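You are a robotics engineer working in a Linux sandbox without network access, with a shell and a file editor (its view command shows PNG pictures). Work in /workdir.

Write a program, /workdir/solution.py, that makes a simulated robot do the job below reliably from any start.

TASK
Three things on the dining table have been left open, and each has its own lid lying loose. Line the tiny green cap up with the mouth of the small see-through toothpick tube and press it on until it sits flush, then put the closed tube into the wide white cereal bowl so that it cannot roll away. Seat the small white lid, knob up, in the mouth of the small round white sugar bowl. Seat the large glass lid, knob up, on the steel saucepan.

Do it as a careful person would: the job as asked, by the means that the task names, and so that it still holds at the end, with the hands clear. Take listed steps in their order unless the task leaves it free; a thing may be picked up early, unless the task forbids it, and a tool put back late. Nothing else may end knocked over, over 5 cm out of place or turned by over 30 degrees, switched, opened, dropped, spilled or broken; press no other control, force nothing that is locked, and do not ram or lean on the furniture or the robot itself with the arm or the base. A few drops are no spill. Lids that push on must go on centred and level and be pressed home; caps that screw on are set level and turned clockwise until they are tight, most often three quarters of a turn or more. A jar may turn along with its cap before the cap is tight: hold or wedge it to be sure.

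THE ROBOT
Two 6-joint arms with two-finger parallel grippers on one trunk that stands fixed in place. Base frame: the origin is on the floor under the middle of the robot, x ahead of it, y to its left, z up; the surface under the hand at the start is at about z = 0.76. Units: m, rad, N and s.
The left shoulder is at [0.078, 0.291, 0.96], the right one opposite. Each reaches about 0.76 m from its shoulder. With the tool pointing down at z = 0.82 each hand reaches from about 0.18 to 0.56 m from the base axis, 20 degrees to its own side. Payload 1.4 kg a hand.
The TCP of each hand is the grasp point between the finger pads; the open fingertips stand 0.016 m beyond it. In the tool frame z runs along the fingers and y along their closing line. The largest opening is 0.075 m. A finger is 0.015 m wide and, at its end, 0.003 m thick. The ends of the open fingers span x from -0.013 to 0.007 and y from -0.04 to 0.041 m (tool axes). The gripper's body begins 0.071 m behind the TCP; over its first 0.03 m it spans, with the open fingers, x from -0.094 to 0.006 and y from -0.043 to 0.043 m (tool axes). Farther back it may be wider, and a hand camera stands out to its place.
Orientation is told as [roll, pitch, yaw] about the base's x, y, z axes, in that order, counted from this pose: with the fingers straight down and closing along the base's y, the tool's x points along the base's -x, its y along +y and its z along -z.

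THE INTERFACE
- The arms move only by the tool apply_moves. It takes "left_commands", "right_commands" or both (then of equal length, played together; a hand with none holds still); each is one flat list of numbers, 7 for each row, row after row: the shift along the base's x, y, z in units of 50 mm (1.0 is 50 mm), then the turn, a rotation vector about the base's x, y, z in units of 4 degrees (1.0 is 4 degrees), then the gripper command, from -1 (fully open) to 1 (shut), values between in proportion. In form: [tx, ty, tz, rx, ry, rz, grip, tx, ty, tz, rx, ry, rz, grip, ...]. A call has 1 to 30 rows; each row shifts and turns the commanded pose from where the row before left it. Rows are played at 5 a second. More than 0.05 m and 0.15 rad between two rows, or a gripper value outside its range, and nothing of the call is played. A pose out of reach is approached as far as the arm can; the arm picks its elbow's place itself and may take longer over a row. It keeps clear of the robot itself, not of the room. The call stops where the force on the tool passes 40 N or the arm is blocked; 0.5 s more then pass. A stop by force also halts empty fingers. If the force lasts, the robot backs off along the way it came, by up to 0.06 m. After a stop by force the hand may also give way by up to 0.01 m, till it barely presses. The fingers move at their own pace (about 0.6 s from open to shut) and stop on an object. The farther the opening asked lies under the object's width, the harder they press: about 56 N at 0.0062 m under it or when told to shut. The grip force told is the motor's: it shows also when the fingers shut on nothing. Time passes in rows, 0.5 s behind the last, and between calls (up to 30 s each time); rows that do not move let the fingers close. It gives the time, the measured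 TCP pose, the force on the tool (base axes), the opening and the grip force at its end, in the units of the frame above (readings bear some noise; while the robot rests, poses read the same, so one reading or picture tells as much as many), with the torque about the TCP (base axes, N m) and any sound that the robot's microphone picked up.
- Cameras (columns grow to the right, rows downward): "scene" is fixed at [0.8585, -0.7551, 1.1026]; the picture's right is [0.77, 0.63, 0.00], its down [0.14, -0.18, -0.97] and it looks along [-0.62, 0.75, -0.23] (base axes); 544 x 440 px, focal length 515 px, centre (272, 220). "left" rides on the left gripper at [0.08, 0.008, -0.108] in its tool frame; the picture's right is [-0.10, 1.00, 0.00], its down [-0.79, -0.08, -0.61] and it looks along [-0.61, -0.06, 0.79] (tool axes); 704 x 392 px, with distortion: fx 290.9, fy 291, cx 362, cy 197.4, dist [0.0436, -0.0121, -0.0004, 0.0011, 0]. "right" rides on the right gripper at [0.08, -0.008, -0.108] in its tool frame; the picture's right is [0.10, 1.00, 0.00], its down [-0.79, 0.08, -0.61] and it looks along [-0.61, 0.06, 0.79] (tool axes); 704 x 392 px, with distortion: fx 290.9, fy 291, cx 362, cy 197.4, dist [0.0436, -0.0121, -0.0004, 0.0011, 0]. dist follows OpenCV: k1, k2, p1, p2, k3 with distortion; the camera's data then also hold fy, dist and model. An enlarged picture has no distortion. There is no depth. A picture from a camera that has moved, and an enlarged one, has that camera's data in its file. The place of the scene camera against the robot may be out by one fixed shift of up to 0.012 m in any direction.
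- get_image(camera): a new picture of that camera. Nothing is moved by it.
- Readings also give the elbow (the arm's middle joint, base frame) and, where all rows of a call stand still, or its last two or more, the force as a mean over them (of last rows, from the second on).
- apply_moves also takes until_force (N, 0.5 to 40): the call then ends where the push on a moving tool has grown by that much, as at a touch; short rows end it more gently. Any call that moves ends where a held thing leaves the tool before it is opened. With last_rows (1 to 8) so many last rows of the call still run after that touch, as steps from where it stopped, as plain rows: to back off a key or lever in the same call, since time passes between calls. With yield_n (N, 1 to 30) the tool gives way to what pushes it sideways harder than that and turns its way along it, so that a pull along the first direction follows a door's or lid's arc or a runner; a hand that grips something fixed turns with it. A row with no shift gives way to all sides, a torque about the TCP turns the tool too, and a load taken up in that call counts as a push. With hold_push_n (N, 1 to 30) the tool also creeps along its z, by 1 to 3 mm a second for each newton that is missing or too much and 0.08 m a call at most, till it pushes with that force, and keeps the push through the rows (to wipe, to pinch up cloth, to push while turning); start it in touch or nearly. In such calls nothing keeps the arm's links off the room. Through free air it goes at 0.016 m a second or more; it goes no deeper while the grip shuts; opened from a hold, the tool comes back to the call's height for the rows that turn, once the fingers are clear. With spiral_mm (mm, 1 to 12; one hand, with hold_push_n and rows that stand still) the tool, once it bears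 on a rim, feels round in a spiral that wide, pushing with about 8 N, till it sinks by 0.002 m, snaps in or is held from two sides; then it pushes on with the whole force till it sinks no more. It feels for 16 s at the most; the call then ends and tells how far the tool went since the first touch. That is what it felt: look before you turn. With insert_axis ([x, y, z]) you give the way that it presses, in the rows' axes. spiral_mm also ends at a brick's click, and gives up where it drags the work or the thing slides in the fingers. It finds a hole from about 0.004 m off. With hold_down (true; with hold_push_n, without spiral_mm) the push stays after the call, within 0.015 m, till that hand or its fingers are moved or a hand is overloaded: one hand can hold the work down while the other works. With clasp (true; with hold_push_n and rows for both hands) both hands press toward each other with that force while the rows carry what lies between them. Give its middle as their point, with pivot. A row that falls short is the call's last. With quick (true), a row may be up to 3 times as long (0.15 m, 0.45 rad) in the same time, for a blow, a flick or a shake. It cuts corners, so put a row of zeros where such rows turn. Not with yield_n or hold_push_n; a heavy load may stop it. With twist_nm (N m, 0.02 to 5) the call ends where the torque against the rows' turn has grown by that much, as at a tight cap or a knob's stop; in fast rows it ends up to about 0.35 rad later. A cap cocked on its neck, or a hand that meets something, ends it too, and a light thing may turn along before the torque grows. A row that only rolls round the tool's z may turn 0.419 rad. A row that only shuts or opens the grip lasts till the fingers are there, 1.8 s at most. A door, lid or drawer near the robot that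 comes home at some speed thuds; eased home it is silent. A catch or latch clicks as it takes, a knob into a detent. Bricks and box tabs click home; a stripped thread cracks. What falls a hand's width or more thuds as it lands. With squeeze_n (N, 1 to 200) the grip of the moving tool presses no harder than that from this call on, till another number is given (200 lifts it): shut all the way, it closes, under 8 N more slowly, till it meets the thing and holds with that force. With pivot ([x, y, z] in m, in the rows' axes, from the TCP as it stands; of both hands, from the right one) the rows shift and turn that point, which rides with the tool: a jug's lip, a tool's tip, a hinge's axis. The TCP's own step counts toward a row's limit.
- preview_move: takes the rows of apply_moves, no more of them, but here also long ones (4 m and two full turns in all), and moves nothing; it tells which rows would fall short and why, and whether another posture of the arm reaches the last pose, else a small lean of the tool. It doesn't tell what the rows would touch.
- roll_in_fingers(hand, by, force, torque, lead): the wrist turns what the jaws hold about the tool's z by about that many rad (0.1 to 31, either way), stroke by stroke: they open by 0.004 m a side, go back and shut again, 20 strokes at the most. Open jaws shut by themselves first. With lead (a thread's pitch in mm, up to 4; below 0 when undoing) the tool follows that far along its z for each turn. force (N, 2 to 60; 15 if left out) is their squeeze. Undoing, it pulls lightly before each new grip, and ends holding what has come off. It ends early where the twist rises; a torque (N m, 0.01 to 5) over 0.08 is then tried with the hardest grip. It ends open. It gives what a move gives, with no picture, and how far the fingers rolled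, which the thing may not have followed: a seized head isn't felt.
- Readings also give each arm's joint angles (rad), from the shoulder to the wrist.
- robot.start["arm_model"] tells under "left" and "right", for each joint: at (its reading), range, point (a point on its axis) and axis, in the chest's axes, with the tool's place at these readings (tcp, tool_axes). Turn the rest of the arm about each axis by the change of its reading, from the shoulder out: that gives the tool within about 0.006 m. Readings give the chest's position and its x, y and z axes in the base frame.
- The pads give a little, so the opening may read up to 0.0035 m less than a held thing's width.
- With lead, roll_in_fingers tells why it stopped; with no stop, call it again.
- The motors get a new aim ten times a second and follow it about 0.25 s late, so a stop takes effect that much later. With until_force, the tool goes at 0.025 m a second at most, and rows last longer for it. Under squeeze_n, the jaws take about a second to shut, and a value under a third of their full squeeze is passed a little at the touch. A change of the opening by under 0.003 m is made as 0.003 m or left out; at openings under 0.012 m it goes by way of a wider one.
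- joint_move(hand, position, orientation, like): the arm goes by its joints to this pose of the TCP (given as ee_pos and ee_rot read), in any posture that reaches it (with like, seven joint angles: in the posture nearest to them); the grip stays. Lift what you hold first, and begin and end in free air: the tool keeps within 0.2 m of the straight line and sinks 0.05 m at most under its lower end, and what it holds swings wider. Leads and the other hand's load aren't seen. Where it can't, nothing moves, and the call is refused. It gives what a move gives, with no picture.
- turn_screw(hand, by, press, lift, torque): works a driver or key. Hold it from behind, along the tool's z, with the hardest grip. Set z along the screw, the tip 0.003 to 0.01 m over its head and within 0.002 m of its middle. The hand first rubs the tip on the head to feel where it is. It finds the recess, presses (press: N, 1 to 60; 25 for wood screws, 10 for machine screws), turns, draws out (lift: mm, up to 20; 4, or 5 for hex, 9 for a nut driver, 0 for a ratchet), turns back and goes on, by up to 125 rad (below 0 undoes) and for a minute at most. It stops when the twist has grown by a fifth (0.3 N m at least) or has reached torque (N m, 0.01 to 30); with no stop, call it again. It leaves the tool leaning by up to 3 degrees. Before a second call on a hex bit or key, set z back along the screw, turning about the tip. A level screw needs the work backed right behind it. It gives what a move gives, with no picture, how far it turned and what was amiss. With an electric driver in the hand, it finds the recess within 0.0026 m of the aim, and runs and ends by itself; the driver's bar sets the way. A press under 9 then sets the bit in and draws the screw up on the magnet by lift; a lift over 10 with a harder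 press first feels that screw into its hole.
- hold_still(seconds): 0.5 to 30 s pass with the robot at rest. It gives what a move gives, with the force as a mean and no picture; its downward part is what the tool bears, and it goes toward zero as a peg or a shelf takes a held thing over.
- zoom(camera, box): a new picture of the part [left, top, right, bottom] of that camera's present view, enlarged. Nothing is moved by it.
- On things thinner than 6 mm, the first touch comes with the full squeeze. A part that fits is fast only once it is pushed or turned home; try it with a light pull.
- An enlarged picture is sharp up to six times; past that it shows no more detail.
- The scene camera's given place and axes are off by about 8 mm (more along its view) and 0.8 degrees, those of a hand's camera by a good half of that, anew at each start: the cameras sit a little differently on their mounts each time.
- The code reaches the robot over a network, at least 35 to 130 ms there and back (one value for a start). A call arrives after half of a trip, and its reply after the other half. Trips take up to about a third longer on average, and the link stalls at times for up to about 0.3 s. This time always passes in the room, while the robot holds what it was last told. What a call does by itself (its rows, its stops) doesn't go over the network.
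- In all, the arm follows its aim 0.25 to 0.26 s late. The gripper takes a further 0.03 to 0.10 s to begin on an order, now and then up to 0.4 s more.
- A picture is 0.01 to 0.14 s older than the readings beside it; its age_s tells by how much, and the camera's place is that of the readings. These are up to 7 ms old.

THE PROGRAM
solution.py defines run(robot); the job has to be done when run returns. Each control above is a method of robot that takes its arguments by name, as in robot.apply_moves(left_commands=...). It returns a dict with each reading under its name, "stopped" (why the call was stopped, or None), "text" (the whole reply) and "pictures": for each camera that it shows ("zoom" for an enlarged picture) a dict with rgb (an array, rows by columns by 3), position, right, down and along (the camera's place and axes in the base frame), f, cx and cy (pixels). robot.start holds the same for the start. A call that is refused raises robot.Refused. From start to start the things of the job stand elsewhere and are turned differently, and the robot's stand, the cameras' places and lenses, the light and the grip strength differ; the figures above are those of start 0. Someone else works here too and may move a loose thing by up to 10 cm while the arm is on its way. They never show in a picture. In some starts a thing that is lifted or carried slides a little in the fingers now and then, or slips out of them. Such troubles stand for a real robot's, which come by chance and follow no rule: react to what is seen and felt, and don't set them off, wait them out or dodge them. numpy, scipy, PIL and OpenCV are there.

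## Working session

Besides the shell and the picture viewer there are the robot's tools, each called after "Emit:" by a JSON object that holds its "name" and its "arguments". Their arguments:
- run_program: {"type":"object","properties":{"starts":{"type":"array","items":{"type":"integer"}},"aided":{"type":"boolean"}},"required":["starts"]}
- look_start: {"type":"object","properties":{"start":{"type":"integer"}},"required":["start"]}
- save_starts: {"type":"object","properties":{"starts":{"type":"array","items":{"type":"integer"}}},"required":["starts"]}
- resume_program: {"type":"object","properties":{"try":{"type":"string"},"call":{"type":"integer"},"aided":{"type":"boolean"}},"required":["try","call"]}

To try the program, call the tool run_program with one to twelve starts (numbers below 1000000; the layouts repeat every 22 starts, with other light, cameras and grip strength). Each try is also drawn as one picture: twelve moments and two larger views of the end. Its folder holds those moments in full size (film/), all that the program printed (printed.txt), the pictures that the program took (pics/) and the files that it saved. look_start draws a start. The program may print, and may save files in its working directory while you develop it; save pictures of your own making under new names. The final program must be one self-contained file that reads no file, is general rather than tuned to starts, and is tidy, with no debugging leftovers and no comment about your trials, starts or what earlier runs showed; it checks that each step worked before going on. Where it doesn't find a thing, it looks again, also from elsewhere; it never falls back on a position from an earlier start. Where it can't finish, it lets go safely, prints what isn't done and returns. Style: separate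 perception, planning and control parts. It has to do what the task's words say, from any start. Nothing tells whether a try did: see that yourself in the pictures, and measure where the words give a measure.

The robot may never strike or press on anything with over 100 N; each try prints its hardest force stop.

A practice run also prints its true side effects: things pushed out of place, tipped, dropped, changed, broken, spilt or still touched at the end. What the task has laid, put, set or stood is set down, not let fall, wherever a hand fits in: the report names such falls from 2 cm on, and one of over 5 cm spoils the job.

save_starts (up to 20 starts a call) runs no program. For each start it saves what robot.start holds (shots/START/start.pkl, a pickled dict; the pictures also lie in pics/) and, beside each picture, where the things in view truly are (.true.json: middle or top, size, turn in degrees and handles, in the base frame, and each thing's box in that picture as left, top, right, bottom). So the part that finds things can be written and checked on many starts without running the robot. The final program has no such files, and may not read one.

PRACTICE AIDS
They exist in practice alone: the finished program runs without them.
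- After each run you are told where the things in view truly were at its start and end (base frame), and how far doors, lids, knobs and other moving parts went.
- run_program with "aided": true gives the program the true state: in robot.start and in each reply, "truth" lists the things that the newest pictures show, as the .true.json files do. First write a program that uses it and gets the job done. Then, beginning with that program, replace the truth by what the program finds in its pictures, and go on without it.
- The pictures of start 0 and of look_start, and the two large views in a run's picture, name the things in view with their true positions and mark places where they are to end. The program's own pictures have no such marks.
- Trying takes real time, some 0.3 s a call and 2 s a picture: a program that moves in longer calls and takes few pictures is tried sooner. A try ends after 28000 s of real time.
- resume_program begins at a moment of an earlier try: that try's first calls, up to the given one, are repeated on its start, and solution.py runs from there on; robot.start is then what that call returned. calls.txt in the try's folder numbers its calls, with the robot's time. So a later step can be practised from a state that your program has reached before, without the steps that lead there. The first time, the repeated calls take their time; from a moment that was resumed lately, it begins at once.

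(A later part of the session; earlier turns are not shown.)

```bash
cd /workdir; ls -R runs | head -60; cut -c1-900 runs/003_start0/printed.txt | grep -v -e right_ -e chest; cat runs/003_start0/calls.txt
```

```text
runs:
003_start0

runs/003_start0:
calls.txt
film
film.png
pics
printed.txt
solution.py

runs/003_start0/film:
00_0s.png
01_0s.png
02_0s.png
03_6s.png
04_6s.png
05_6s.png
06_6s.png
07_6s.png
08_6s.png
09_7s.png
10_7s.png
11_7s.png

runs/003_start0/pics:
000_left.json
000_left.png
000_right.json
000_right.png
000_scene.json
000_scene.png
001_zoom.json
001_zoom.png
003_left.json
003_left.png
004_zoom.json
004_zoom.png
006_zoom.json
006_zoom.png
009_zoom.json
009_zoom.png
['Refused', 'start']
[{'name': 'sugar bowl lid', 'centre': [0.385, -0.093, 0.778], 'size': [0.078, 0.078, 0.036], 'yaw': 175.0, 'tilt': 0, 'foot_top_z': [0.76, 0.796], 'handles': [[0.385, -0.093, 0.792]]}, {'name': 'sugar bowl', 'centre': [0.589, -0.281, 0.792], 'size': [0.089, 0.089, 0.065], 'yaw': 4.0, 'tilt': 0, 'foot_top_z': [0.76, 0.825]}, {'name': 'toothpick tube', 'centre': [0.425, -0.001, 0.77], 'size': [0.021, 0.021, 0.05], 'yaw': 90.0, 'tilt': 90, 'foot_top_z': [0.755, 0.785]}, {'name': 'cereal bowl', 'centre': [0.53, -0.01, 0.794], 'size': [0.15, 0.148, 0.068], 'yaw': 90.0, 'tilt': 0, 'foot_top_z': [0.76, 0.828]}, {'name': 'saucepan lid', 'centre': [0.327, 0.269, 0.789], 'size': [0.18, 0.18, 0.058], 'yaw': 7.0, 'tilt': 0, 'foot_top_z': [0.76, 0.818], 'handles': [[0.327, 0.269, 0.812]]}, {'name': 'saucepan', 'centre': [0.53, 0.313, 0.809], 'size': [0.344, 0.178, 0.097], 'yaw': 90.0, 'tilt': 0, 'foo
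1.0378947257995605 8.37 times; it has an f, cx and cy of its own {'position': array([ 0.8585, -0.7551,  1.1026]), 'right': array([0.7749, 0.6321, 0.    ]), 'down': array([ 0.143 , -0.1754, -0.9741]), 'along': array([-0.6157,  0.7548, -0.2263]), 'f': 4312.2, 'cx': -401.7, 'cy': -407.7, 'age_s': 0.101, 'rgb': (440, 544, 3)}
2.919199228286743 clock: 2.7
left_ee_pos: [0.3596, 0.0419, 0.8625]
left_ee_rot: [-0.004, -0.007, 0.0]
left_ft_force: [-2.8, 3.1, -0.1]
left_mean force: [-5.4, 4.85, -0.33]
left_wrist_torque: [0.04, 0.1, -0.04]
left_opening: 0.075
left_finger_force: 0.1
left_joint angles: [0.644, 0.67, 0.0, 1.396, 1.068, 1.571, 0.644]
left_elbow: [0.207, 0.1891, 1.167]
left joints allow a turn about the tool's z of: [2.793, -1.396]
1.451418399810791 taken dict_keys(['stopped', 'text', 'taken', 'truth', 'pictures']) dict_keys(['left'])
[{'name': 'sugar bowl lid', 'centre': [0.385, -0.093, 0.778], 'size': [0.078, 0.078, 0.036], 'yaw': 175.0, 'tilt': 0, 'foot_top_z': [0.76, 0.796], 'handles': [[0.385, -0.093, 0.792]]}, {'name': 'sugar bowl', 'centre': [0.589, -0.281, 0.792], 'size': [0.089, 0.089, 0.065], 'yaw': 4.0, 'tilt': 0, 'foot_top_z': [0.76, 0.825]}, {'name': 'toothpick tube', 'centre': [0.425, -0.001, 0.77], 'size': [0.021, 0.021, 0.05], 'yaw': 90.0, 'tilt': 90, 'foot_top_z': [0.755, 0.785]}, {'name': 'cereal bowl', 'centre': [0.53, -0.01, 0.794], 'size': [0.15, 0.148, 0.068], 'yaw': 90.0, 'tilt': 0, 'foot_top_z': [0.76, 0.828]}, {'name': 'saucepan lid', 'centre': [0.327, 0.269, 0.789], 'size': [0.18, 0.18, 0.058], 'yaw': 7.0, 'tilt': 0, 'foot_top_z': [0.76, 0.818], 'handles': [[0.327, 0.269, 0.812]]}, {'name': 'saucepan', 'centre': [0.53, 0.313, 0.809], 'size': [0.344, 0.178, 0.097], 'yaw': 90.0, 'tilt': 0, 'foo
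2.18 times; it has an f, cx and cy of its own {'position': array([0.2787, 0.0507, 0.9708]), 'right': array([ 0.0985,  0.9951, -0.0025]), 'down': array([ 0.7829, -0.076 ,  0.6174]), 'along': array([ 0.6142, -0.0627, -0.7866]), 'f': 634.6, 'cx': 399.2, 'cy': 254.0, 'age_s': 0.025, 'rgb': (390, 704, 3)}
clock: 4.6
left_ee_pos: [0.3609, 0.0008, 0.8431]
left_ee_rot: [-0.009, -0.01, 0.0]
left_ft_force: [-4.1, 4.4, -0.7]
left_mean force: [-5.16, 5.37, -0.37]
left_wrist_torque: [-0.07, 0.0, -0.02]
left_opening: 0.075
left_finger_force: 0.1
left_joint angles: [0.714, 0.796, 0.0, 1.258, 1.073, 1.571, 0.714]
left_elbow: [0.2179, 0.163, 1.1451]
left joints allow a turn about the tool's z of: [2.793, -1.222]
2.80 times; it has an f, cx and cy of its own {'position': array([0.2797, 0.0099, 0.9507]), 'right': array([ 0.0995,  0.9951, -0.0073]), 'down': array([ 0.7806, -0.0734,  0.6207]), 'along': array([ 0.6171, -0.0675, -0.784 ]), 'f': 814.7, 'cx': 357.7, 'cy': 271.2, 'age_s': 0.03, 'rgb': (390, 704, 3)}
clock: 5.9
left_ee_pos: [0.4134, -0.0077, 0.8411]
left_ee_rot: [-0.042, 0.103, -0.005]
left_ft_force: [-12.3, 9.5, -2.0]
left_wrist_torque: [-0.21, -0.41, 0.03]
left_opening: 0.075
left_finger_force: 0.0
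left_joint angles: [0.628, 1.187, 0.0, 0.559, 1.456, 1.477, 0.623]
left_elbow: [0.2741, 0.1439, 1.059]
left hand out of reach, approached as far as the arm can: row 3 (row 3: joint 4 at its end (1 is at the shoulder); short by 0.011 m and 0.035 rad)
left joints allow a turn about the tool's z of: [0.0, -1.396]
1.97 times; it has an f, cx and cy of its own {'position': array([0.3447, 0.0054, 0.956 ]), 'right': array([ 0.099 ,  0.9939, -0.0492]), 'down': array([ 0.8463, -0.058 ,  0.5296]), 'along': array([ 0.5235, -0.0941, -0.8468]), 'f': 573.5, 'cx': 356.0, 'cy': 306.5, 'age_s': 0.045, 'rgb': (390, 704, 3)}
0.38177990913391113 {'stopped': None, 'text': 'left hand would fall short: row 1 (row 1: joint 4 at its end (1 is at the shoulder); short by 0.398 m and 0.0 rad; no clear posture reaches the last pose from here)', 'left hand would fall short': 'row 1 (row 1: joint 4 at its end (1 is at the shoulder); short by 0.398 m and 0.0 rad; no clear posture reaches the last pose from here)', 'truth': [{'name': 'sugar bowl lid', 'centre': [0.385, -0.093, 0.778], 'size': [0.078, 0.078, 0.036], 'yaw': 175.0, 'tilt': 0, 'foot_top_z': [0.76, 0.796], 'handles': [[0.385, -0.093, 0.792]]}, {'name': 'sugar bowl', 'centre': [0.589, -0.281, 0.792], 'size': [0.089, 0.089, 0.065], 'yaw': 4.0, 'tilt': 0, 'foot_top_z': [0.76, 0.825]}, {'name': 'toothpick tube', 'centre': [0.425, -0.001, 0.77], 'size': [0.021, 0.021, 0.05], 'yaw': 90.0, 'tilt': 90, 'foot_top_z': [0.755, 0.785]}, {'name': 'cereal bowl', 'centre': [
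1 0.1 s zoom
2 2.7 s apply_moves
3 2.7 s get_image
4 2.8 s zoom
5 4.6 s apply_moves
6 4.7 s zoom
7 5.9 s apply_moves
8 6.0 s zoom
9 6.1 s preview_move
10 7.2 s hold_still
```

View /workdir/runs/003_start0/film.png

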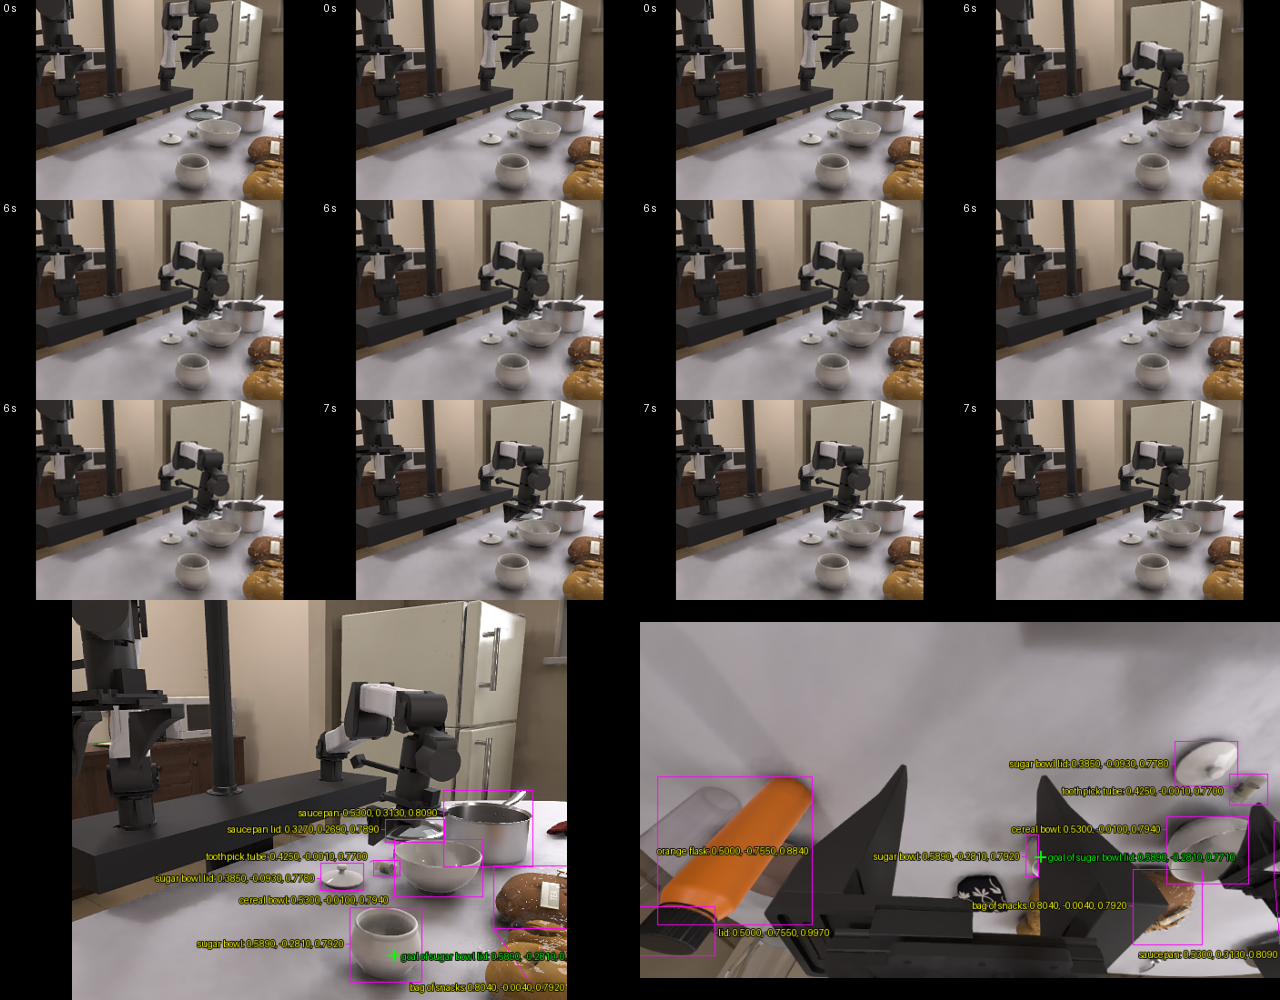

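```bash
cd /workdir; cat > cat.py <<'E'
import sys,cv2,numpy as np
# cat.py out cols scale files...
out,cols,sc=sys.argv[1],int(sys.argv[2]),float(sys.argv[3])
ims=[cv2.imread(f) for f in sys.argv[4:]]
H=max(i.shape[0] for i in ims);W=max(i.shape[1] for i in ims)
res=[]
for f,i in zip(sys.argv[4:],ims):
    c=np.zeros((H,W,3),np.uint8);c[:i.shape[0],:i.shape[1]]=i
    c=cv2.resize(c,None,fx=sc,fy=sc,interpolation=cv2.INTER_AREA)
    cv2.putText(c,'/'.join(f.split('/')[-3:]).replace('/pics','')[-40:],(3,14),0,0.45,(0,255,255),1);res.append(c)
while len(res)%cols: res.append(np.zeros_like(res[0]))
cv2.imwrite(out,np.vstack([np.hstack(res[k:k+cols]) for k in range(0,len(res),cols)]))
E
P=runs/003_start0/pics; python3 cat.py v/a.png 2 1 $P/001_zoom.png $P/004_zoom.png $P/006_zoom.png $P/009_zoom.png
```

```text
(no output)
```

View /workdir/v/a.png

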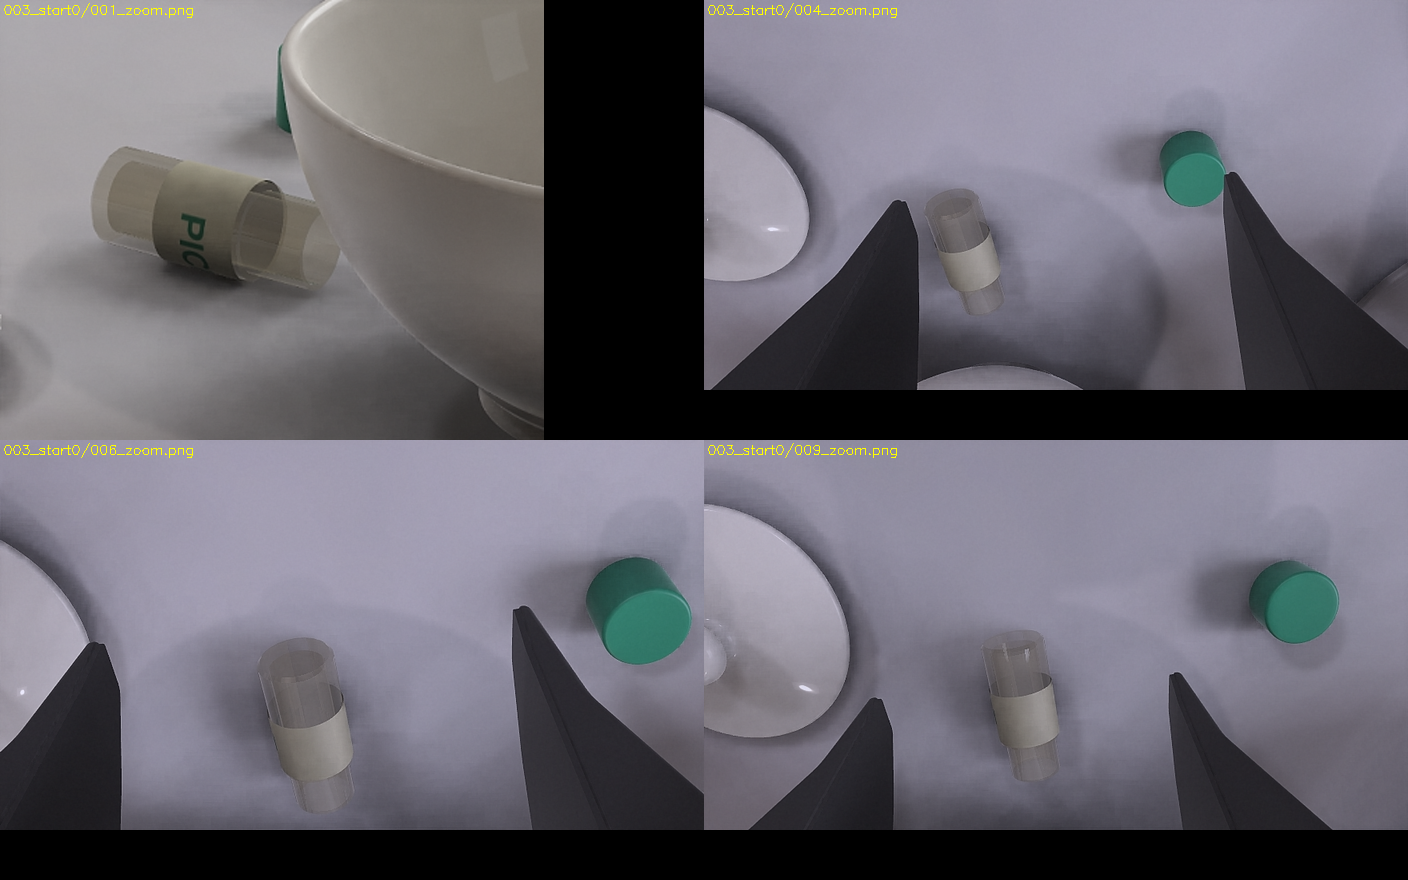

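```bash
cd /workdir; mkdir -p src exp; cat > src/geo.py <<'E'
import numpy as np
import cv2
from scipy.spatial.transform import Rotation

UP = np.array([0.0, 0.0, 1.0])
TOOL_DOWN = np.diag([-1.0, 1.0, -1.0])


def unit(v):
    v = np.asarray(v, float)
    return v / np.maximum(np.linalg.norm(v, axis=-1, keepdims=True), 1e-12)


def rotation(vector):
    return Rotation.from_rotvec(np.asarray(vector, float)).as_matrix()


def rotvec(matrix):
    return Rotation.from_matrix(matrix).as_rotvec()


def pose(R, p):
    T = np.eye(4)
    T[:3, :3], T[:3, 3] = R, p
    return T


def inverse(T):
    return pose(T[:3, :3].T, -T[:3, :3].T @ T[:3, 3])


def apply(T, points):
    return np.asarray(points, float) @ T[:3, :3].T + T[:3, 3]


def tool_axes(yaw, tilt, spin=0.0):
    """Tool leaning `tilt` from straight down toward the heading `yaw`, turned by `spin` about its fingers."""
    return rotation([0, 0, yaw]) @ rotation([0, -tilt, 0]) @ rotation([0, 0, spin]) @ TOOL_DOWN


class Kinematics:
    """Closed-form inverse kinematics of one arm, with the link sizes read from the robot's own arm model."""

    def __init__(self, model, chest):
        point = np.array(model["point"]) + chest
        axis, q = np.array(model["axis"]), np.array(model["at"])
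        self.limits = np.array(model["range"])[[0, 1, 3, 4, 5, 6]]
        self.base = point[0, :2]
        self.signs = np.sign([axis[0, 2], axis[6, 2]])
        self.offset = np.linalg.norm(point[1, :2] - self.base)
        self.height = point[1, 2]
        upper, fore = point[3] - point[1], point[4] - point[3]
        self.upper, self.fore = np.linalg.norm(upper), np.linalg.norm(fore)
        self.crank = q[3] - np.arccos(unit(upper) @ unit(fore))
        wrist = point[5] + axis[5] * ((point[4] - point[5]) @ axis[5])
        self.link = np.linalg.norm(wrist - point[4])
        self.wrist = np.array(model["tool_axes"]) @ (wrist - model["tcp"] - chest)

    def joints(self, T):
        """Joint angles for the tool pose, and how far the stretched arm would reach beyond it (m)."""
        R = T[:3, :3]
        wrist = apply(T, self.wrist)
        heading = np.arctan2(*(wrist[:2] - self.base)[::-1])
        out = np.array([np.cos(heading), np.sin(heading), 0.0])
        side = np.cross(UP, out)
        pitch = np.arctan2(R[:, 2] @ out, R[2, 2]) % (2 * np.pi)
        swing = np.arcsin(np.clip(R[:, 2] @ side, -1, 1))
        normal = -np.cos(pitch) * out + np.sin(pitch) * UP
        roll = np.arctan2(R[:, 1] @ normal, -R[:, 0] @ normal)
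        r = np.linalg.norm(wrist[:2] - self.base) - self.offset - self.link * np.sin(pitch)
        z = wrist[2] - self.height - self.link * np.cos(pitch)
        span = np.hypot(r, z)
        bend = np.arccos(np.clip((span ** 2 - self.upper ** 2 - self.fore ** 2) / (2 * self.upper * self.fore), -1, 1))
        shoulder = np.arctan2(r, z) - np.arctan2(self.fore * np.sin(bend), self.upper + self.fore * np.cos(bend))
        elbow = bend + self.crank
        q = [heading * self.signs[0], shoulder, elbow, pitch - shoulder - elbow,
             np.pi / 2 - swing * self.signs[0], roll * self.signs[1]]
        return np.array(q), self.upper + self.fore - span

    def margin(self, T):
        """Smallest distance of a joint from its stop (rad); negative where the pose is out of reach."""
        q, spare = self.joints(T)
        if spare < 0:
            return -0.3 + 10 * spare
        room = np.minimum(q - self.limits[:, 0], self.limits[:, 1] - q).min() - 0.08
        return min(room, q[2] - self.crank - 0.2)
E
cat > t1.py <<'E'
import pickle,sys
sys.path.insert(0,'src')
from geo import *
np.set_printoptions(precision=3,suppress=True)
d=pickle.load(open('shots/0/start.pkl','rb'))
K={h:Kinematics(d['arm_model'][h],np.array(d['chest position'])) for h in ('left','right')}
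print(vars(K['left']),vars(K['right']))
def P(p,r): return pose(Rotation.from_euler('xyz',r).as_matrix()@TOOL_DOWN,p)
for s in (0,5,6,10):
  d=pickle.load(open(f'shots/{s}/start.pkl','rb'))
  for h in K: print(K[h].joints(P(d[h+'_ee_pos'],d[h+'_ee_rot'])),d[h+'_joint angles'])
print(K['left'].joints(P([0.4149, -0.0087, 0.8421],[-0.046, 0.096, -0.005])),[0.628, 1.189, 0.0, 0.55, 1.456, 1.478, 0.623])
for z in (0.772,0.80,0.85,0.90,1.0):
    row=[]
    for r in np.arange(0.4,0.8,0.03):
        ok=[t for t in range(-20,100) if K['left'].margin(pose(tool_axes(0,np.radians(t)),[0.06+r,0.3,z]))>0.03]
        row.append(f'{r:.2f}:{ok[0] if ok else None}')
    print(z,' '.join(row))
E
python3 t1.py
```

```text
{'limits': array([[-2.583,  3.019],
       [-1.536,  2.059],
       [ 0.035,  3.054],
       [-1.536,  1.536],
       [ 0.035,  3.107],
       [-2.059,  2.059]]), 'base': array([0.06, 0.3 ]), 'signs': array([-1.,  1.]), 'offset': np.float64(0.020036965838170193), 'height': np.float64(0.96), 'upper': np.float64(0.26394942697418383), 'fore': np.float64(0.25224486119641765), 'crank': np.float64(0.23998299537007717), 'link': np.float64(0.07401459418984298), 'wrist': array([-0.044, -0.   , -0.166])} {'limits': array([[-2.583,  3.019],
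       [-1.536,  2.059],
       [ 0.035,  3.054],
       [-1.536,  1.536],
       [ 0.035,  3.107],
       [-2.059,  2.059]]), 'base': array([ 0.06, -0.3 ]), 'signs': array([ 1., -1.]), 'offset': np.float64(0.019932385707686875), 'height': np.float64(0.96), 'upper': np.float64(0.26404643531015515), 'fore': np.float64(0.2522429186320203), 'crank': np.float64(0.24015892272731532), 'link': np.float64(0.07405035848284759), 'wrist': array([-0.044, -0.   , -0.166])}
(array([ 0.475,  0.166,  1.485,  1.484,  1.574, -0.475]), np.float64(0.09679064780903951)) [0.475, 0.168, 0.0, 1.485, 1.484, 1.574, 0.475]
(array([-0.522,  0.098,  1.578,  1.458,  1.583,  0.517]), np.float64(0.11122654600269222)) [-0.522, 0.098, 0.0, 1.58, 1.459, 1.583, -0.515]
(array([ 0.728,  0.22 ,  1.42 ,  1.491,  1.562, -0.724]), np.float64(0.08715992569498066)) [0.728, 0.218, 0.0, 1.422, 1.491, 1.562, 0.724]
(array([-0.742,  0.072,  1.601,  1.461,  1.58 ,  0.738]), np.float64(0.11482380852424401)) [-0.742, 0.07, 0.0, 1.602, 1.461, 1.581, -0.738]
(array([ 0.405,  0.045,  1.623,  1.471,  1.577, -0.405]), np.float64(0.11858802993977297)) [0.403, 0.045, 0.0, 1.625, 1.471, 1.576, 0.403]
(array([ 0.7  ,  0.162,  1.497,  1.496,  1.58 , -0.696]), np.float64(0.09862576519963195)) [0.7, 0.162, 0.0, 1.497, 1.496, 1.58, 0.696]
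(array([ 0.232,  0.173,  1.479,  1.485,  1.564, -0.232]), np.float64(0.09589901697478365)) [0.23, 0.173, 0.0, 1.48, 1.485, 1.566, 0.232]
(array([0.003, 0.468, 1.626, 1.043, 1.58 , 0.006]), np.float64(0.11902092762520528)) [0.003, 0.468, 0.0, 1.628, 1.042, 1.58, -0.005]
(array([ 0.629,  1.191,  0.543,  1.459,  1.477, -0.623]), np.float64(0.005921337537244553)) [0.628, 1.189, 0.0, 0.55, 1.456, 1.478, 0.623]
0.772 0.40:-18 0.43:-12 0.46:-6 0.49:1 0.52:9 0.55:16 0.58:23 0.61:30 0.64:37 0.67:45 0.70:54 0.73:66 0.76:None 0.79:None
0.8 0.40:-16 0.43:-10 0.46:-5 0.49:2 0.52:10 0.55:17 0.58:23 0.61:31 0.64:38 0.67:46 0.70:54 0.73:65 0.76:None 0.79:None
0.85 0.40:-11 0.43:-6 0.46:-1 0.49:5 0.52:12 0.55:19 0.58:26 0.61:33 0.64:40 0.67:47 0.70:55 0.73:65 0.76:80 0.79:None
0.9 0.40:-5 0.43:-1 0.46:4 0.49:9 0.52:16 0.55:23 0.58:29 0.61:36 0.64:43 0.67:50 0.70:58 0.73:67 0.76:80 0.79:None
1.0 0.40:9 0.43:13 0.46:16 0.49:21 0.52:27 0.55:33 0.58:39 0.61:45 0.64:52 0.67:58 0.70:66 0.73:75 0.76:87 0.79:None
```

```bash
cd /workdir; sed -i 's/roll \* self.signs\[1\]\]/-roll * self.signs[1]]/' src/geo.py
cat > exp/base0.py <<'E'
import pickle, time
np.set_printoptions(precision=4,suppress=True,linewidth=200)
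class A0:
    def __init__(s,robot,h):
        s.r,s.h=robot,h; s.last=robot.start; s.cmd=s.T(); s.g=-1
        s.k=Kinematics(robot.start['arm_model'][h],np.array(robot.start['chest position'])) if 'arm_model' in robot.start else None
    def T(s): return pose(Rotation.from_euler('xyz',s.last[s.h+'_ee_rot']).as_matrix()@TOOL_DOWN,s.last[s.h+'_ee_pos'])
    def go(s,T,step=0.035,still=2,grip=None,**kw):
        if grip is not None: s.g=grip
        d=T[:3,3]-s.cmd[:3,3]; w=rotvec(T[:3,:3]@s.cmd[:3,:3].T)
        n=max(1,int(np.ceil(max(np.linalg.norm(d)/step,np.linalg.norm(w)/0.12))))
        rows=[list(d/n/0.05)+list(w/n/np.radians(4))+[s.g]]*n+[[0]*6+[s.g]]*still
        for i in range(0,len(rows),30):
            s.last=s.r.apply_moves(**{s.h+'_commands':[float(x) for r in rows[i:i+30] for x in r]},**kw)
        s.cmd=T.copy()
        ex=[l for l in s.last['text'].split('\n') if 'reach' in l or 'stop' in l or 'sound' in l]
        if ex or s.last['stopped']: print('   !!',s.last['stopped'],ex)
        return s.last
LOG=[]
def snap(a,tag='',cam=None,box=None):
    cam=cam or a.h
    r=a.r.zoom(camera=cam,box=box) if box else a.r.get_image(camera=cam)
    p=list(r['pictures'].values())[0]
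    LOG.append(dict(tag=tag,cam=cam,hand=a.h,pic=p,T=a.T(),cmd=a.cmd.copy(),read={k:v for k,v in a.last.items() if k not in('pictures','text','truth')},truth=r.get('truth')))
    return p
def save(): pickle.dump(LOG,open('log.pkl','wb'))
def proj(p,X):
    d=np.asarray(X)-p['position']; return np.array([p['cx']+p['f']*(d@p['right'])/(d@p['along']),p['cy']+p['f']*(d@p['down'])/(d@p['along'])])
def zoom_at(a,cam,full,X,size,tag=''):
    c=proj(full,X); r=size*full['f']/((np.asarray(X)-full['position'])@full['along'])
    H,W=full['rgb'].shape[:2]
    return snap(a,tag,cam,[int(max(0,c[0]-r)),int(max(0,c[1]-r*H/W)),int(min(W,c[0]+r)),int(min(H,c[1]+r*H/W))])
def truth(r):
    return {('cap' if t['name']=='lid' and t['size'][0]<0.03 else t['name']):t for t in r['truth']}
E
cat > exp/e1.py <<'E'
def run(robot):
    L,R=A0(robot,'left'),A0(robot,'right')
    t=truth(robot.start); sc=robot.start['pictures']['scene']
    for n,sz in (('sugar bowl lid',0.055),('sugar bowl',0.07),('cereal bowl',0.1),('saucepan lid',0.11),('saucepan',0.2),('toothpick tube',0.04),('cap',0.03)):
        try: zoom_at(L,'scene',sc,t[n]['centre'],sz,n)
        except Exception as e: print(n,e)
    rad=np.radians
    for a,sg in ((L,1),(R,-1)):
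        home=a.cmd.copy()
        snap(a,'home')
        for x,y,z,yaw,tilt in ((0.36,0.16,0.98,-10,5),(0.45,0.10,0.98,-25,15),(0.45,0.10,0.92,-25,15),(0.55,0.10,0.94,-25,25),(0.55,0.22,0.98,-10,30),(0.45,0.25,0.98,-30,15),(0.38,0.25,1.02,-40,15),(0.36,0.05,0.98,-10,5),(0.40,0.0,0.90,0,10),(0.45,0.0,0.90,-30,30),(0.40,0.1,1.1,-20,35)):
            T=pose(tool_axes(rad(yaw*sg),rad(tilt)),[x,y*sg,z])
            print(a.h,a.k.margin(T))
            a.go(T); snap(a,'p'); print(a.T()[:3,3]-T[:3,3],rotvec(a.T()[:3,:3]@T[:3,:3].T),a.last[a.h+'_mean force'])
        a.go(pose(tool_axes(0,0.2),[0.3,0.4*sg,1.02]))
    save()
E
cat > mk.sh <<'E'
#!/bin/bash
cat "$@" > /workdir/solution.py
E
chmod +x mk.sh; ./mk.sh src/geo.py exp/base0.py exp/e1.py
```

```text
(no output)
```

Emit:
{"name": "run_program", "arguments": {"starts": [1,2,6,9], "aided": true}}

```text
start 1: the program ran to its end; ended at 52 s after 55 calls; force stops 0; side effects: none; picture: runs/004_start1/film.png
truly, at the start (base frame, m): sugar bowl lid middle [0.529, -0.14, 0.778], turned -9.0 degrees; sugar bowl middle [0.691, -0.2, 0.792], turned -160.0 degrees; toothpick tube middle [0.625, 0.0, 0.77], turned 90.0 degrees; cereal bowl middle [0.75, -0.031, 0.794], turned 95.0 degrees; saucepan lid middle [0.474, 0.249, 0.789], turned 32.0 degrees; saucepan middle [0.73, 0.314, 0.809], turned 90.0 degrees; lid middle [0.6, 0.09, 0.769], turned 90.0 degrees
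truly, at the end (base frame, m): sugar bowl lid middle [0.529, -0.14, 0.778], turned -9.0 degrees; sugar bowl middle [0.691, -0.2, 0.792], turned -160.0 degrees; toothpick tube middle [0.625, 0.0, 0.77], turned 90.0 degrees; cereal bowl middle [0.75, -0.031, 0.794], turned 95.0 degrees; saucepan lid middle [0.474, 0.249, 0.789], turned 32.0 degrees; saucepan middle [0.73, 0.314, 0.809], turned 90.0 degrees
left 0.1616594072846907
[-0.0031 -0.0016  0.0012] [-0.0027  0.0078  0.0032] [-6.03, 1.63, -3.13]
left 0.1996511886173325
[-0.0002  0.0029  0.0025] [ 0.0014 -0.0086  0.0116] [-7.08, 4.24, -3.02]
left 0.44922542295605666
[ 0.0003  0.0019 -0.0021] [0.0072 0.0042 0.0116] [3.95, -1.44, 0.67]
left 0.343347167009691
[-0.0009 -0.0016  0.0041] [ 0.0045 -0.0117  0.0026] [-8.92, 3.56, -2.63]
left 0.5338333609398552
[ 0.0004 -0.0003 -0.0063] [ 0.0065  0.0116 -0.005 ] [4.16, -0.38, 0.76]
left 0.2834770549546389
[ 0.0022 -0.0013 -0.003 ] [0.0084 0.003  0.0011] [7.33, -1.95, 1.95]
left 0.17902469126357207
[ 0.0034  0.0015 -0.0008] [0.0073 0.0028 0.0132] [5.25, -0.41, 3.16]
left 0.04085944854409036
[-0.0006  0.0005  0.0019] [-0.0056 -0.0028 -0.0039] [-3.75, 3.34, -2.49]
left 0.2827980858316062
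[-0.0014  0.0029  0.0029] [ 0.      0.0075 -0.006 ] [-6.04, 6.0, -2.56]
left 0.8480320440666461
[-0.001  -0.0007 -0.0058] [0.0106 0.0096 0.0021] [4.15, -4.26, 0.57]
left 0.30753685682237625
[ 0.0003 -0.0024 -0.0065] [ 0.0087  0.0116 -0.0131] [-0.88, -0.25, -3.08]
right 0.16172075826604032
[-0.0016 -0.0007  0.0012] [ 0.0052 -0.0008 -0.0011] [-4.63, -2.63, -2.55]
right 0.1995882634869502
[-0.0005 -0.0026  0.0027] [ 0.0013 -0.0073 -0.0109] [-6.8, -4.02, -2.95]
right 0.44927384689488364
[ 0.0012 -0.0012 -0.0022] [-0.0038  0.0036 -0.0098] [4.0, 1.71, 1.42]
right 0.3428278546795909
[-0.0003  0.0015  0.0034] [-0.0012 -0.0123 -0.0043] [-10.59, -3.87, -3.6]
right 0.5340759909757343
[-0.0008  0.0003 -0.0061] [-0.0041  0.0131  0.0095] [8.12, 1.43, 2.49]
right 0.28362253380525765
[ 0.0026  0.0013 -0.0029] [-0.0051 -0.0008 -0.0049] [5.89, 1.46, 1.37]
right 0.17917708739185306
[ 0.0039 -0.0011 -0.0006] [-0.0026  0.0001 -0.0106] [5.03, 0.68, 2.81]
right 0.04074335267986069
[-0.0006 -0.0012  0.0017] [ 0.011  -0.0049  0.0044] [-5.3, -4.47, -3.28]
right 0.2827137123436086
[ 0.     -0.0016  0.0039] [0.0118 0.0035 0.0041] [-6.99, -7.0, -2.49]
right 0.8481267537423528
[-0.001   0.001  -0.0058] [-0.0143  0.0074 -0.0065] [5.52, 5.44, 0.47]
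right 0.30758316470686325
[ 0.001   0.0014 -0.0063] [-0.0055  0.0149  0.0089] [-1.35, 0.02, -3.67]

start 2: the program ran to its end; ended at 48 s after 55 calls; force stops 0; side effects: none; picture: runs/004_start2/film.png
truly, at the start (base frame, m): sugar bowl lid middle [0.391, -0.123, 0.778], turned 54.0 degrees; sugar bowl middle [0.625, -0.208, 0.792], turned 174.0 degrees; toothpick tube middle [0.475, 0.049, 0.77], turned 90.0 degrees; cereal bowl middle [0.58, 0.04, 0.794], turned 90.0 degrees; saucepan lid middle [0.297, 0.252, 0.789], turned -171.0 degrees; saucepan middle [0.58, 0.363, 0.809], turned 90.0 degrees; lid middle [0.45, 0.14, 0.769], turned 90.0 degrees; lid middle [0.55, -0.705, 0.997], turned 90.0 degrees; orange flask middle [0.55, -0.705, 0.884], turned 90.0 degrees
truly, at the end (base frame, m): sugar bowl lid middle [0.391, -0.123, 0.778], turned 54.0 degrees; sugar bowl middle [0.625, -0.208, 0.792], turned 174.0 degrees; toothpick tube middle [0.475, 0.049, 0.77], turned 90.0 degrees; cereal bowl middle [0.58, 0.04, 0.794], turned 90.0 degrees; saucepan lid middle [0.297, 0.252, 0.789], turned -171.0 degrees; saucepan middle [0.58, 0.363, 0.809], turned 90.0 degrees; lid middle [0.45, 0.14, 0.769], turned 90.0 degrees; lid middle [0.55, -0.705, 0.997], turned 90.0 degrees; orange flask middle [0.55, -0.705, 0.884], turned 90.0 degrees
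left 0.16243356610088294
[-0.0029 -0.0008  0.0022] [-0.0023 -0.0014 -0.0016] [-5.0, 1.63, -2.22]
left 0.2001894489248049
[0.     0.0019 0.0018] [-0.003  -0.0065  0.0103] [-7.45, 4.15, -3.86]
left 0.44972097431391883
[ 0.0012  0.0004 -0.002 ] [0.0038 0.0036 0.0098] [5.02, -1.98, 1.08]
left 0.3423682127614806
[-0.0005 -0.0007  0.0044] [ 0.0009 -0.0089  0.0045] [-8.55, 3.04, -2.68]
left 0.5343739669920179
[-0.0005 -0.0021 -0.0059] [ 0.0051  0.0139 -0.003 ] [3.54, -0.56, 0.37]
left 0.2841143192416136
[ 0.0012 -0.0011 -0.0037] [0.0041 0.0032 0.0041] [7.08, -1.54, 2.08]
left 0.17984044938510518
[ 0.0028  0.0022 -0.0018] [ 0.0015 -0.0028  0.0079] [4.22, -0.55, 2.61]
left 0.041581496224318906
[-0.0022  0.0008  0.0023] [-0.0091 -0.0001 -0.0043] [-5.71, 4.3, -2.96]
left 0.28339585144215845
[-0.0009  0.0016  0.0032] [-0.003  -0.0005 -0.0045] [-3.22, 3.72, -1.26]
left 0.8485135381974526
[-0.0015 -0.0007 -0.0053] [0.0131 0.007  0.001 ] [4.36, -4.42, 0.26]
left 0.30841333706984814
[ 0.0011 -0.0015 -0.004 ] [ 0.0039  0.0059 -0.0048] [2.94, -2.52, 1.26]
right 0.16208187901932775
[-0.0029 -0.0016  0.001 ] [ 0.0095  0.0091 -0.0006] [-2.22, -1.35, -1.47]
right 0.20008299775694566
[-0.0001 -0.0021  0.0018] [-0.0004 -0.0059 -0.0061] [-4.76, -2.73, -2.56]
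right 0.4495488513430302
[ 0.0007 -0.0014 -0.004 ] [-0.0094  0.0087 -0.0026] [4.59, 2.49, 0.73]
right 0.34381865580527055
[0.0001 0.0007 0.0039] [-0.0021 -0.0105 -0.0033] [-9.01, -3.43, -2.88]
right 0.5342981323081605
[ 0.0003  0.0013 -0.0059] [-0.0057  0.0168  0.009 ] [8.28, 1.3, 2.9]
right 0.2839201636235405
[ 0.0024  0.0006 -0.0044] [-0.0067  0.004  -0.0056] [4.17, 1.36, 0.92]
right 0.1795148245493961
[ 0.0029 -0.0022 -0.0016] [-0.0074  0.0014 -0.0104] [4.56, -0.02, 2.38]
right 0.04129039972351929
[-0.0005 -0.0013  0.0014] [ 0.0134 -0.0014  0.0066] [-6.26, -5.02, -3.6]
right 0.2831061040521761
[-0.0018 -0.0037  0.0021] [0.0029 0.0085 0.0045] [-5.59, -5.57, -1.89]
right 0.8483405797139242
[-0.0005  0.     -0.0063] [-0.0131  0.007  -0.001 ] [5.81, 5.23, 0.81]
right 0.3081192573552734
[ 0.0018  0.002  -0.0076] [-0.0041  0.0111  0.0099] [-0.5, 0.46, -2.6]

start 6: the program ran to its end; ended at 48 s after 55 calls; force stops 0; side effects: none; picture: runs/004_start6/film.png
truly, at the start (base frame, m): sugar bowl lid middle [0.35, -0.129, 0.778], turned 102.0 degrees; sugar bowl middle [0.563, -0.239, 0.792], turned 132.0 degrees; toothpick tube middle [0.475, 0.049, 0.77], turned 90.0 degrees; cereal bowl middle [0.58, 0.04, 0.794], turned 90.0 degrees; saucepan lid middle [0.332, 0.264, 0.789], turned -6.0 degrees; saucepan middle [0.58, 0.363, 0.809], turned 90.0 degrees; lid middle [0.45, 0.14, 0.769], turned 90.0 degrees
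truly, at the end (base frame, m): sugar bowl lid middle [0.35, -0.129, 0.778], turned 102.0 degrees; sugar bowl middle [0.563, -0.239, 0.792], turned 132.0 degrees; toothpick tube middle [0.475, 0.049, 0.77], turned 90.0 degrees; cereal bowl middle [0.58, 0.04, 0.794], turned 90.0 degrees; saucepan lid middle [0.332, 0.264, 0.789], turned -6.0 degrees; saucepan middle [0.58, 0.363, 0.809], turned 90.0 degrees; lid middle [0.55, -0.705, 0.997], turned 90.0 degrees; orange flask middle [0.55, -0.705, 0.884], turned 90.0 degrees
left 0.16220932713463926
[-0.0023  0.0015  0.0012] [-0.0007  0.0075  0.0054] [-4.85, 2.41, -3.04]
left 0.19999266348008976
[-0.0001  0.0044  0.0017] [-0.0009 -0.002   0.0123] [-6.91, 4.0, -3.58]
left 0.4496163741584985
[ 0.0016  0.0022 -0.0007] [0.0025 0.0008 0.0108] [3.41, -1.48, 1.87]
left 0.3429629112212191
[-0.0007  0.0008  0.0033] [ 0.005  -0.0086  0.0052] [-8.59, 3.01, -2.79]
left 0.5344414416809332
[ 0.0007 -0.0001 -0.0049] [ 0.0022  0.0124 -0.0055] [8.07, -1.1, 2.84]
left 0.2841321593993876
[ 0.0026 -0.0004 -0.0028] [ 0.0078 -0.0001  0.0034] [6.23, -1.7, 2.15]
left 0.1796954399821991
[ 0.0034  0.0019 -0.0018] [ 0.0061 -0.0002  0.0104] [4.54, -0.3, 2.88]
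left 0.04120011337874259
[-0.0006  0.001   0.0014] [-0.0093 -0.0011 -0.0043] [-5.65, 4.4, -3.6]
left 0.28302997696343885
[-0.0009  0.0028  0.003 ] [-0.001   0.0075 -0.0052] [-6.3, 6.49, -2.07]
left 0.8482788228022137
[-0.0009 -0.0004 -0.0053] [0.0146 0.0096 0.005 ] [3.02, -3.14, -0.11]
left 0.3078732813864698
[ 0.0016 -0.0025 -0.0057] [ 0.0041  0.0111 -0.0069] [0.71, -1.0, -1.49]
right 0.16231366938456354
[-0.0018  0.0001  0.001 ] [ 0.0019  0.0006 -0.0054] [-2.27, -0.94, -0.48]
right 0.20051842431438055
[-0.0027 -0.0039  0.0015] [-0.0028  0.0062 -0.0083] [-7.9, -4.17, -3.95]
right 0.45004429846723887
[ 0.0024 -0.0007  0.0046] [ 0.0077 -0.0121 -0.0078] [1.05, 0.55, 1.67]
right 0.3450148386163186
[0.0004 0.0025 0.0067] [ 0.0058 -0.0168 -0.0022] [-4.9, -1.45, -0.7]
right 0.5346368191979681
[ 0.0004  0.0007 -0.0044] [-0.0036  0.0101  0.0045] [8.08, 1.34, 2.48]
right 0.2840801571302079
[ 0.0033  0.0023 -0.0021] [ 0.0001 -0.006  -0.0064] [6.3, 1.45, 2.52]
right 0.1794894050762002
[ 0.0024 -0.0011 -0.0007] [ 0.0016  0.0011 -0.0116] [2.55, -0.36, 1.24]
right 0.04173316472288076
[ 0.0002 -0.0018  0.0016] [ 0.0056 -0.0028 -0.0001] [-2.91, -2.26, -1.44]
right 0.28386025646991647
[-0.0015 -0.002   0.0031] [0.002  0.0035 0.0023] [-5.89, -5.5, -2.01]
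right 0.8489059615901425
[-0.0015  0.0003 -0.0063] [-0.0093  0.0127 -0.0046] [2.35, 3.05, -0.38]
right 0.30809105915569984
[ 0.0005  0.0014 -0.0053] [-0.0054  0.0075  0.0032] [-0.75, -0.01, -2.85]

start 9: the program ran to its end; ended at 49 s after 55 calls; force stops 0; side effects: none; picture: runs/004_start9/film.png
truly, at the start (base frame, m): sugar bowl lid middle [0.494, -0.305, 0.778], turned 127.0 degrees; sugar bowl middle [0.619, -0.325, 0.792], turned 108.0 degrees; toothpick tube middle [0.525, -0.051, 0.77], turned 90.0 degrees; cereal bowl middle [0.655, -0.083, 0.794], turned -81.0 degrees; saucepan lid middle [0.363, 0.161, 0.789], turned 78.0 degrees; saucepan middle [0.63, 0.263, 0.809], turned 90.0 degrees; lid middle [0.5, 0.04, 0.769], turned 90.0 degrees
truly, at the end (base frame, m): sugar bowl lid middle [0.494, -0.305, 0.778], turned 127.0 degrees; sugar bowl middle [0.619, -0.325, 0.792], turned 108.0 degrees; toothpick tube middle [0.525, -0.051, 0.77], turned 90.0 degrees; cereal bowl middle [0.655, -0.083, 0.794], turned -81.0 degrees; saucepan lid middle [0.363, 0.161, 0.789], turned 78.0 degrees; saucepan middle [0.63, 0.263, 0.809], turned 90.0 degrees
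left 0.1621801088751203
[-0.001  -0.0009  0.003 ] [-0.0059 -0.0048  0.0011] [-0.82, -0.13, 0.6]
left 0.20039831920903445
[-0.0014  0.0026  0.0027] [ 0.0034 -0.0018  0.0114] [-6.71, 3.81, -3.19]
left 0.4499495238723182
[0.0012 0.001  0.0011] [ 0.0034 -0.0018  0.0114] [3.86, -1.92, 1.67]
left 0.3453311382846876
[-0.0029 -0.0005  0.0032] [ 0.0026 -0.0052  0.0025] [-7.42, 2.12, -1.77]
left 0.534775760048423
[ 0.0005 -0.0007 -0.0049] [ 0.0024  0.0134 -0.0075] [6.15, -1.3, 1.75]
left 0.28416874337390535
[ 0.0029 -0.0014 -0.0027] [0.0044 0.0019 0.0074] [6.58, -1.84, 2.14]
left 0.17951850006470466
[ 0.002  -0.0003 -0.0004] [ 0.0001 -0.0029  0.0087] [2.15, -0.28, 1.17]
left 0.041434358254123296
[-0.0005  0.0011  0.0012] [-0.0075 -0.0024 -0.0061] [-5.94, 4.56, -3.42]
left 0.2834981849819885
[-0.0008  0.0028  0.0023] [-0.003   0.0085 -0.0005] [-4.87, 4.64, -1.53]
left 0.8487123369862027
[-0.0017 -0.0001 -0.0057] [0.0121 0.0087 0.0031] [4.76, -4.15, -0.19]
left 0.30790231788586403
[-0.0002 -0.002  -0.0037] [ 0.0054  0.0075 -0.0102] [-0.24, -1.12, -1.51]
right 0.1619924460739029
[-0.0024 -0.0018  0.0012] [ 0.0042 -0.001   0.0058] [-3.99, -2.0, -1.56]
right 0.20018709389897432
[-0.0014 -0.0027  0.003 ] [ 0.0009 -0.002  -0.0103] [-5.27, -3.34, -2.38]
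right 0.44964962438808037
[ 0.0017 -0.0014  0.0011] [-0.0017 -0.001  -0.0099] [3.14, 1.85, 1.32]
right 0.34519645838943175
[-0.0019  0.0003  0.004 ] [-0.0013 -0.0101 -0.0029] [-5.74, -1.57, -1.65]
right 0.5343573599613894
[ 0.0013  0.0004 -0.0052] [-0.0079  0.0094  0.003 ] [7.49, 1.49, 2.07]
right 0.2838038427362864
[ 0.0024  0.0009 -0.0028] [-0.0041 -0.0026 -0.0029] [5.73, 1.48, 1.95]
right 0.17918375173519624
[ 0.0033 -0.0016 -0.0013] [-0.0034 -0.0005 -0.0079] [5.22, 0.32, 2.69]
right 0.04145012479851669
[-0.0004 -0.0026  0.0016] [ 0.012  -0.0047  0.0025] [-5.37, -5.32, -3.74]
right 0.2835563738541878
[-0.0016 -0.0035  0.0043] [0.0069 0.0005 0.0022] [-5.98, -5.73, -1.72]
right 0.8482986840961616
[-0.0009  0.0003 -0.0064] [-0.0103  0.004  -0.0076] [4.92, 4.61, 0.15]
right 0.3076289399480108
[ 0.0008  0.0014 -0.0065] [-0.0072  0.01    0.0077] [-1.04, 0.25, -2.74]
```

```bash
cd /workdir; ls runs runs/*start1; cat runs/*start1/printed.txt
```

```text
runs:
003_start0
004_start1
004_start2
004_start6
004_start9

runs/004_start1:
calls.txt
film
film.png
log.pkl
pics
printed.txt
solution.py
left 0.1616594072846907
[-0.0031 -0.0016  0.0012] [-0.0027  0.0078  0.0032] [-6.03, 1.63, -3.13]
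left 0.1996511886173325
[-0.0002  0.0029  0.0025] [ 0.0014 -0.0086  0.0116] [-7.08, 4.24, -3.02]
left 0.44922542295605666
[ 0.0003  0.0019 -0.0021] [0.0072 0.0042 0.0116] [3.95, -1.44, 0.67]
left 0.343347167009691
[-0.0009 -0.0016  0.0041] [ 0.0045 -0.0117  0.0026] [-8.92, 3.56, -2.63]
left 0.5338333609398552
[ 0.0004 -0.0003 -0.0063] [ 0.0065  0.0116 -0.005 ] [4.16, -0.38, 0.76]
left 0.2834770549546389
[ 0.0022 -0.0013 -0.003 ] [0.0084 0.003  0.0011] [7.33, -1.95, 1.95]
left 0.17902469126357207
[ 0.0034  0.0015 -0.0008] [0.0073 0.0028 0.0132] [5.25, -0.41, 3.16]
left 0.04085944854409036
[-0.0006  0.0005  0.0019] [-0.0056 -0.0028 -0.0039] [-3.75, 3.34, -2.49]
left 0.2827980858316062
[-0.0014  0.0029  0.0029] [ 0.      0.0075 -0.006 ] [-6.04, 6.0, -2.56]
left 0.8480320440666461
[-0.001  -0.0007 -0.0058] [0.0106 0.0096 0.0021] [4.15, -4.26, 0.57]
left 0.30753685682237625
[ 0.0003 -0.0024 -0.0065] [ 0.0087  0.0116 -0.0131] [-0.88, -0.25, -3.08]
right 0.16172075826604032
[-0.0016 -0.0007  0.0012] [ 0.0052 -0.0008 -0.0011] [-4.63, -2.63, -2.55]
right 0.1995882634869502
[-0.0005 -0.0026  0.0027] [ 0.0013 -0.0073 -0.0109] [-6.8, -4.02, -2.95]
right 0.44927384689488364
[ 0.0012 -0.0012 -0.0022] [-0.0038  0.0036 -0.0098] [4.0, 1.71, 1.42]
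right 0.3428278546795909
[-0.0003  0.0015  0.0034] [-0.0012 -0.0123 -0.0043] [-10.59, -3.87, -3.6]
right 0.5340759909757343
[-0.0008  0.0003 -0.0061] [-0.0041  0.0131  0.0095] [8.12, 1.43, 2.49]
right 0.28362253380525765
[ 0.0026  0.0013 -0.0029] [-0.0051 -0.0008 -0.0049] [5.89, 1.46, 1.37]
right 0.17917708739185306
[ 0.0039 -0.0011 -0.0006] [-0.0026  0.0001 -0.0106] [5.03, 0.68, 2.81]
right 0.04074335267986069
[-0.0006 -0.0012  0.0017] [ 0.011  -0.0049  0.0044] [-5.3, -4.47, -3.28]
right 0.2827137123436086
[ 0.     -0.0016  0.0039] [0.0118 0.0035 0.0041] [-6.99, -7.0, -2.49]
right 0.8481267537423528
[-0.001   0.001  -0.0058] [-0.0143  0.0074 -0.0065] [5.52, 5.44, 0.47]
right 0.30758316470686325
[ 0.001   0.0014 -0.0063] [-0.0055  0.0149  0.0089] [-1.35, 0.02, -3.67]
```

```bash
cd /workdir; ls runs/004_start1/pics | grep png | head -12; A=runs/004_start1/pics; B=runs/004_start2/pics; python3 cat.py v/a.png 3 1 $B/001_zoom.png $B/002_zoom.png $B/003_zoom.png $B/004_zoom.png $B/005_zoom.png $B/006_zoom.png $A/004_zoom.png $A/005_zoom.png $A/006_zoom.png
```

```text
000_left.png
000_right.png
000_scene.png
001_zoom.png
002_zoom.png
003_zoom.png
004_zoom.png
005_zoom.png
006_zoom.png
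007_zoom.png
008_left.png
010_left.png
```

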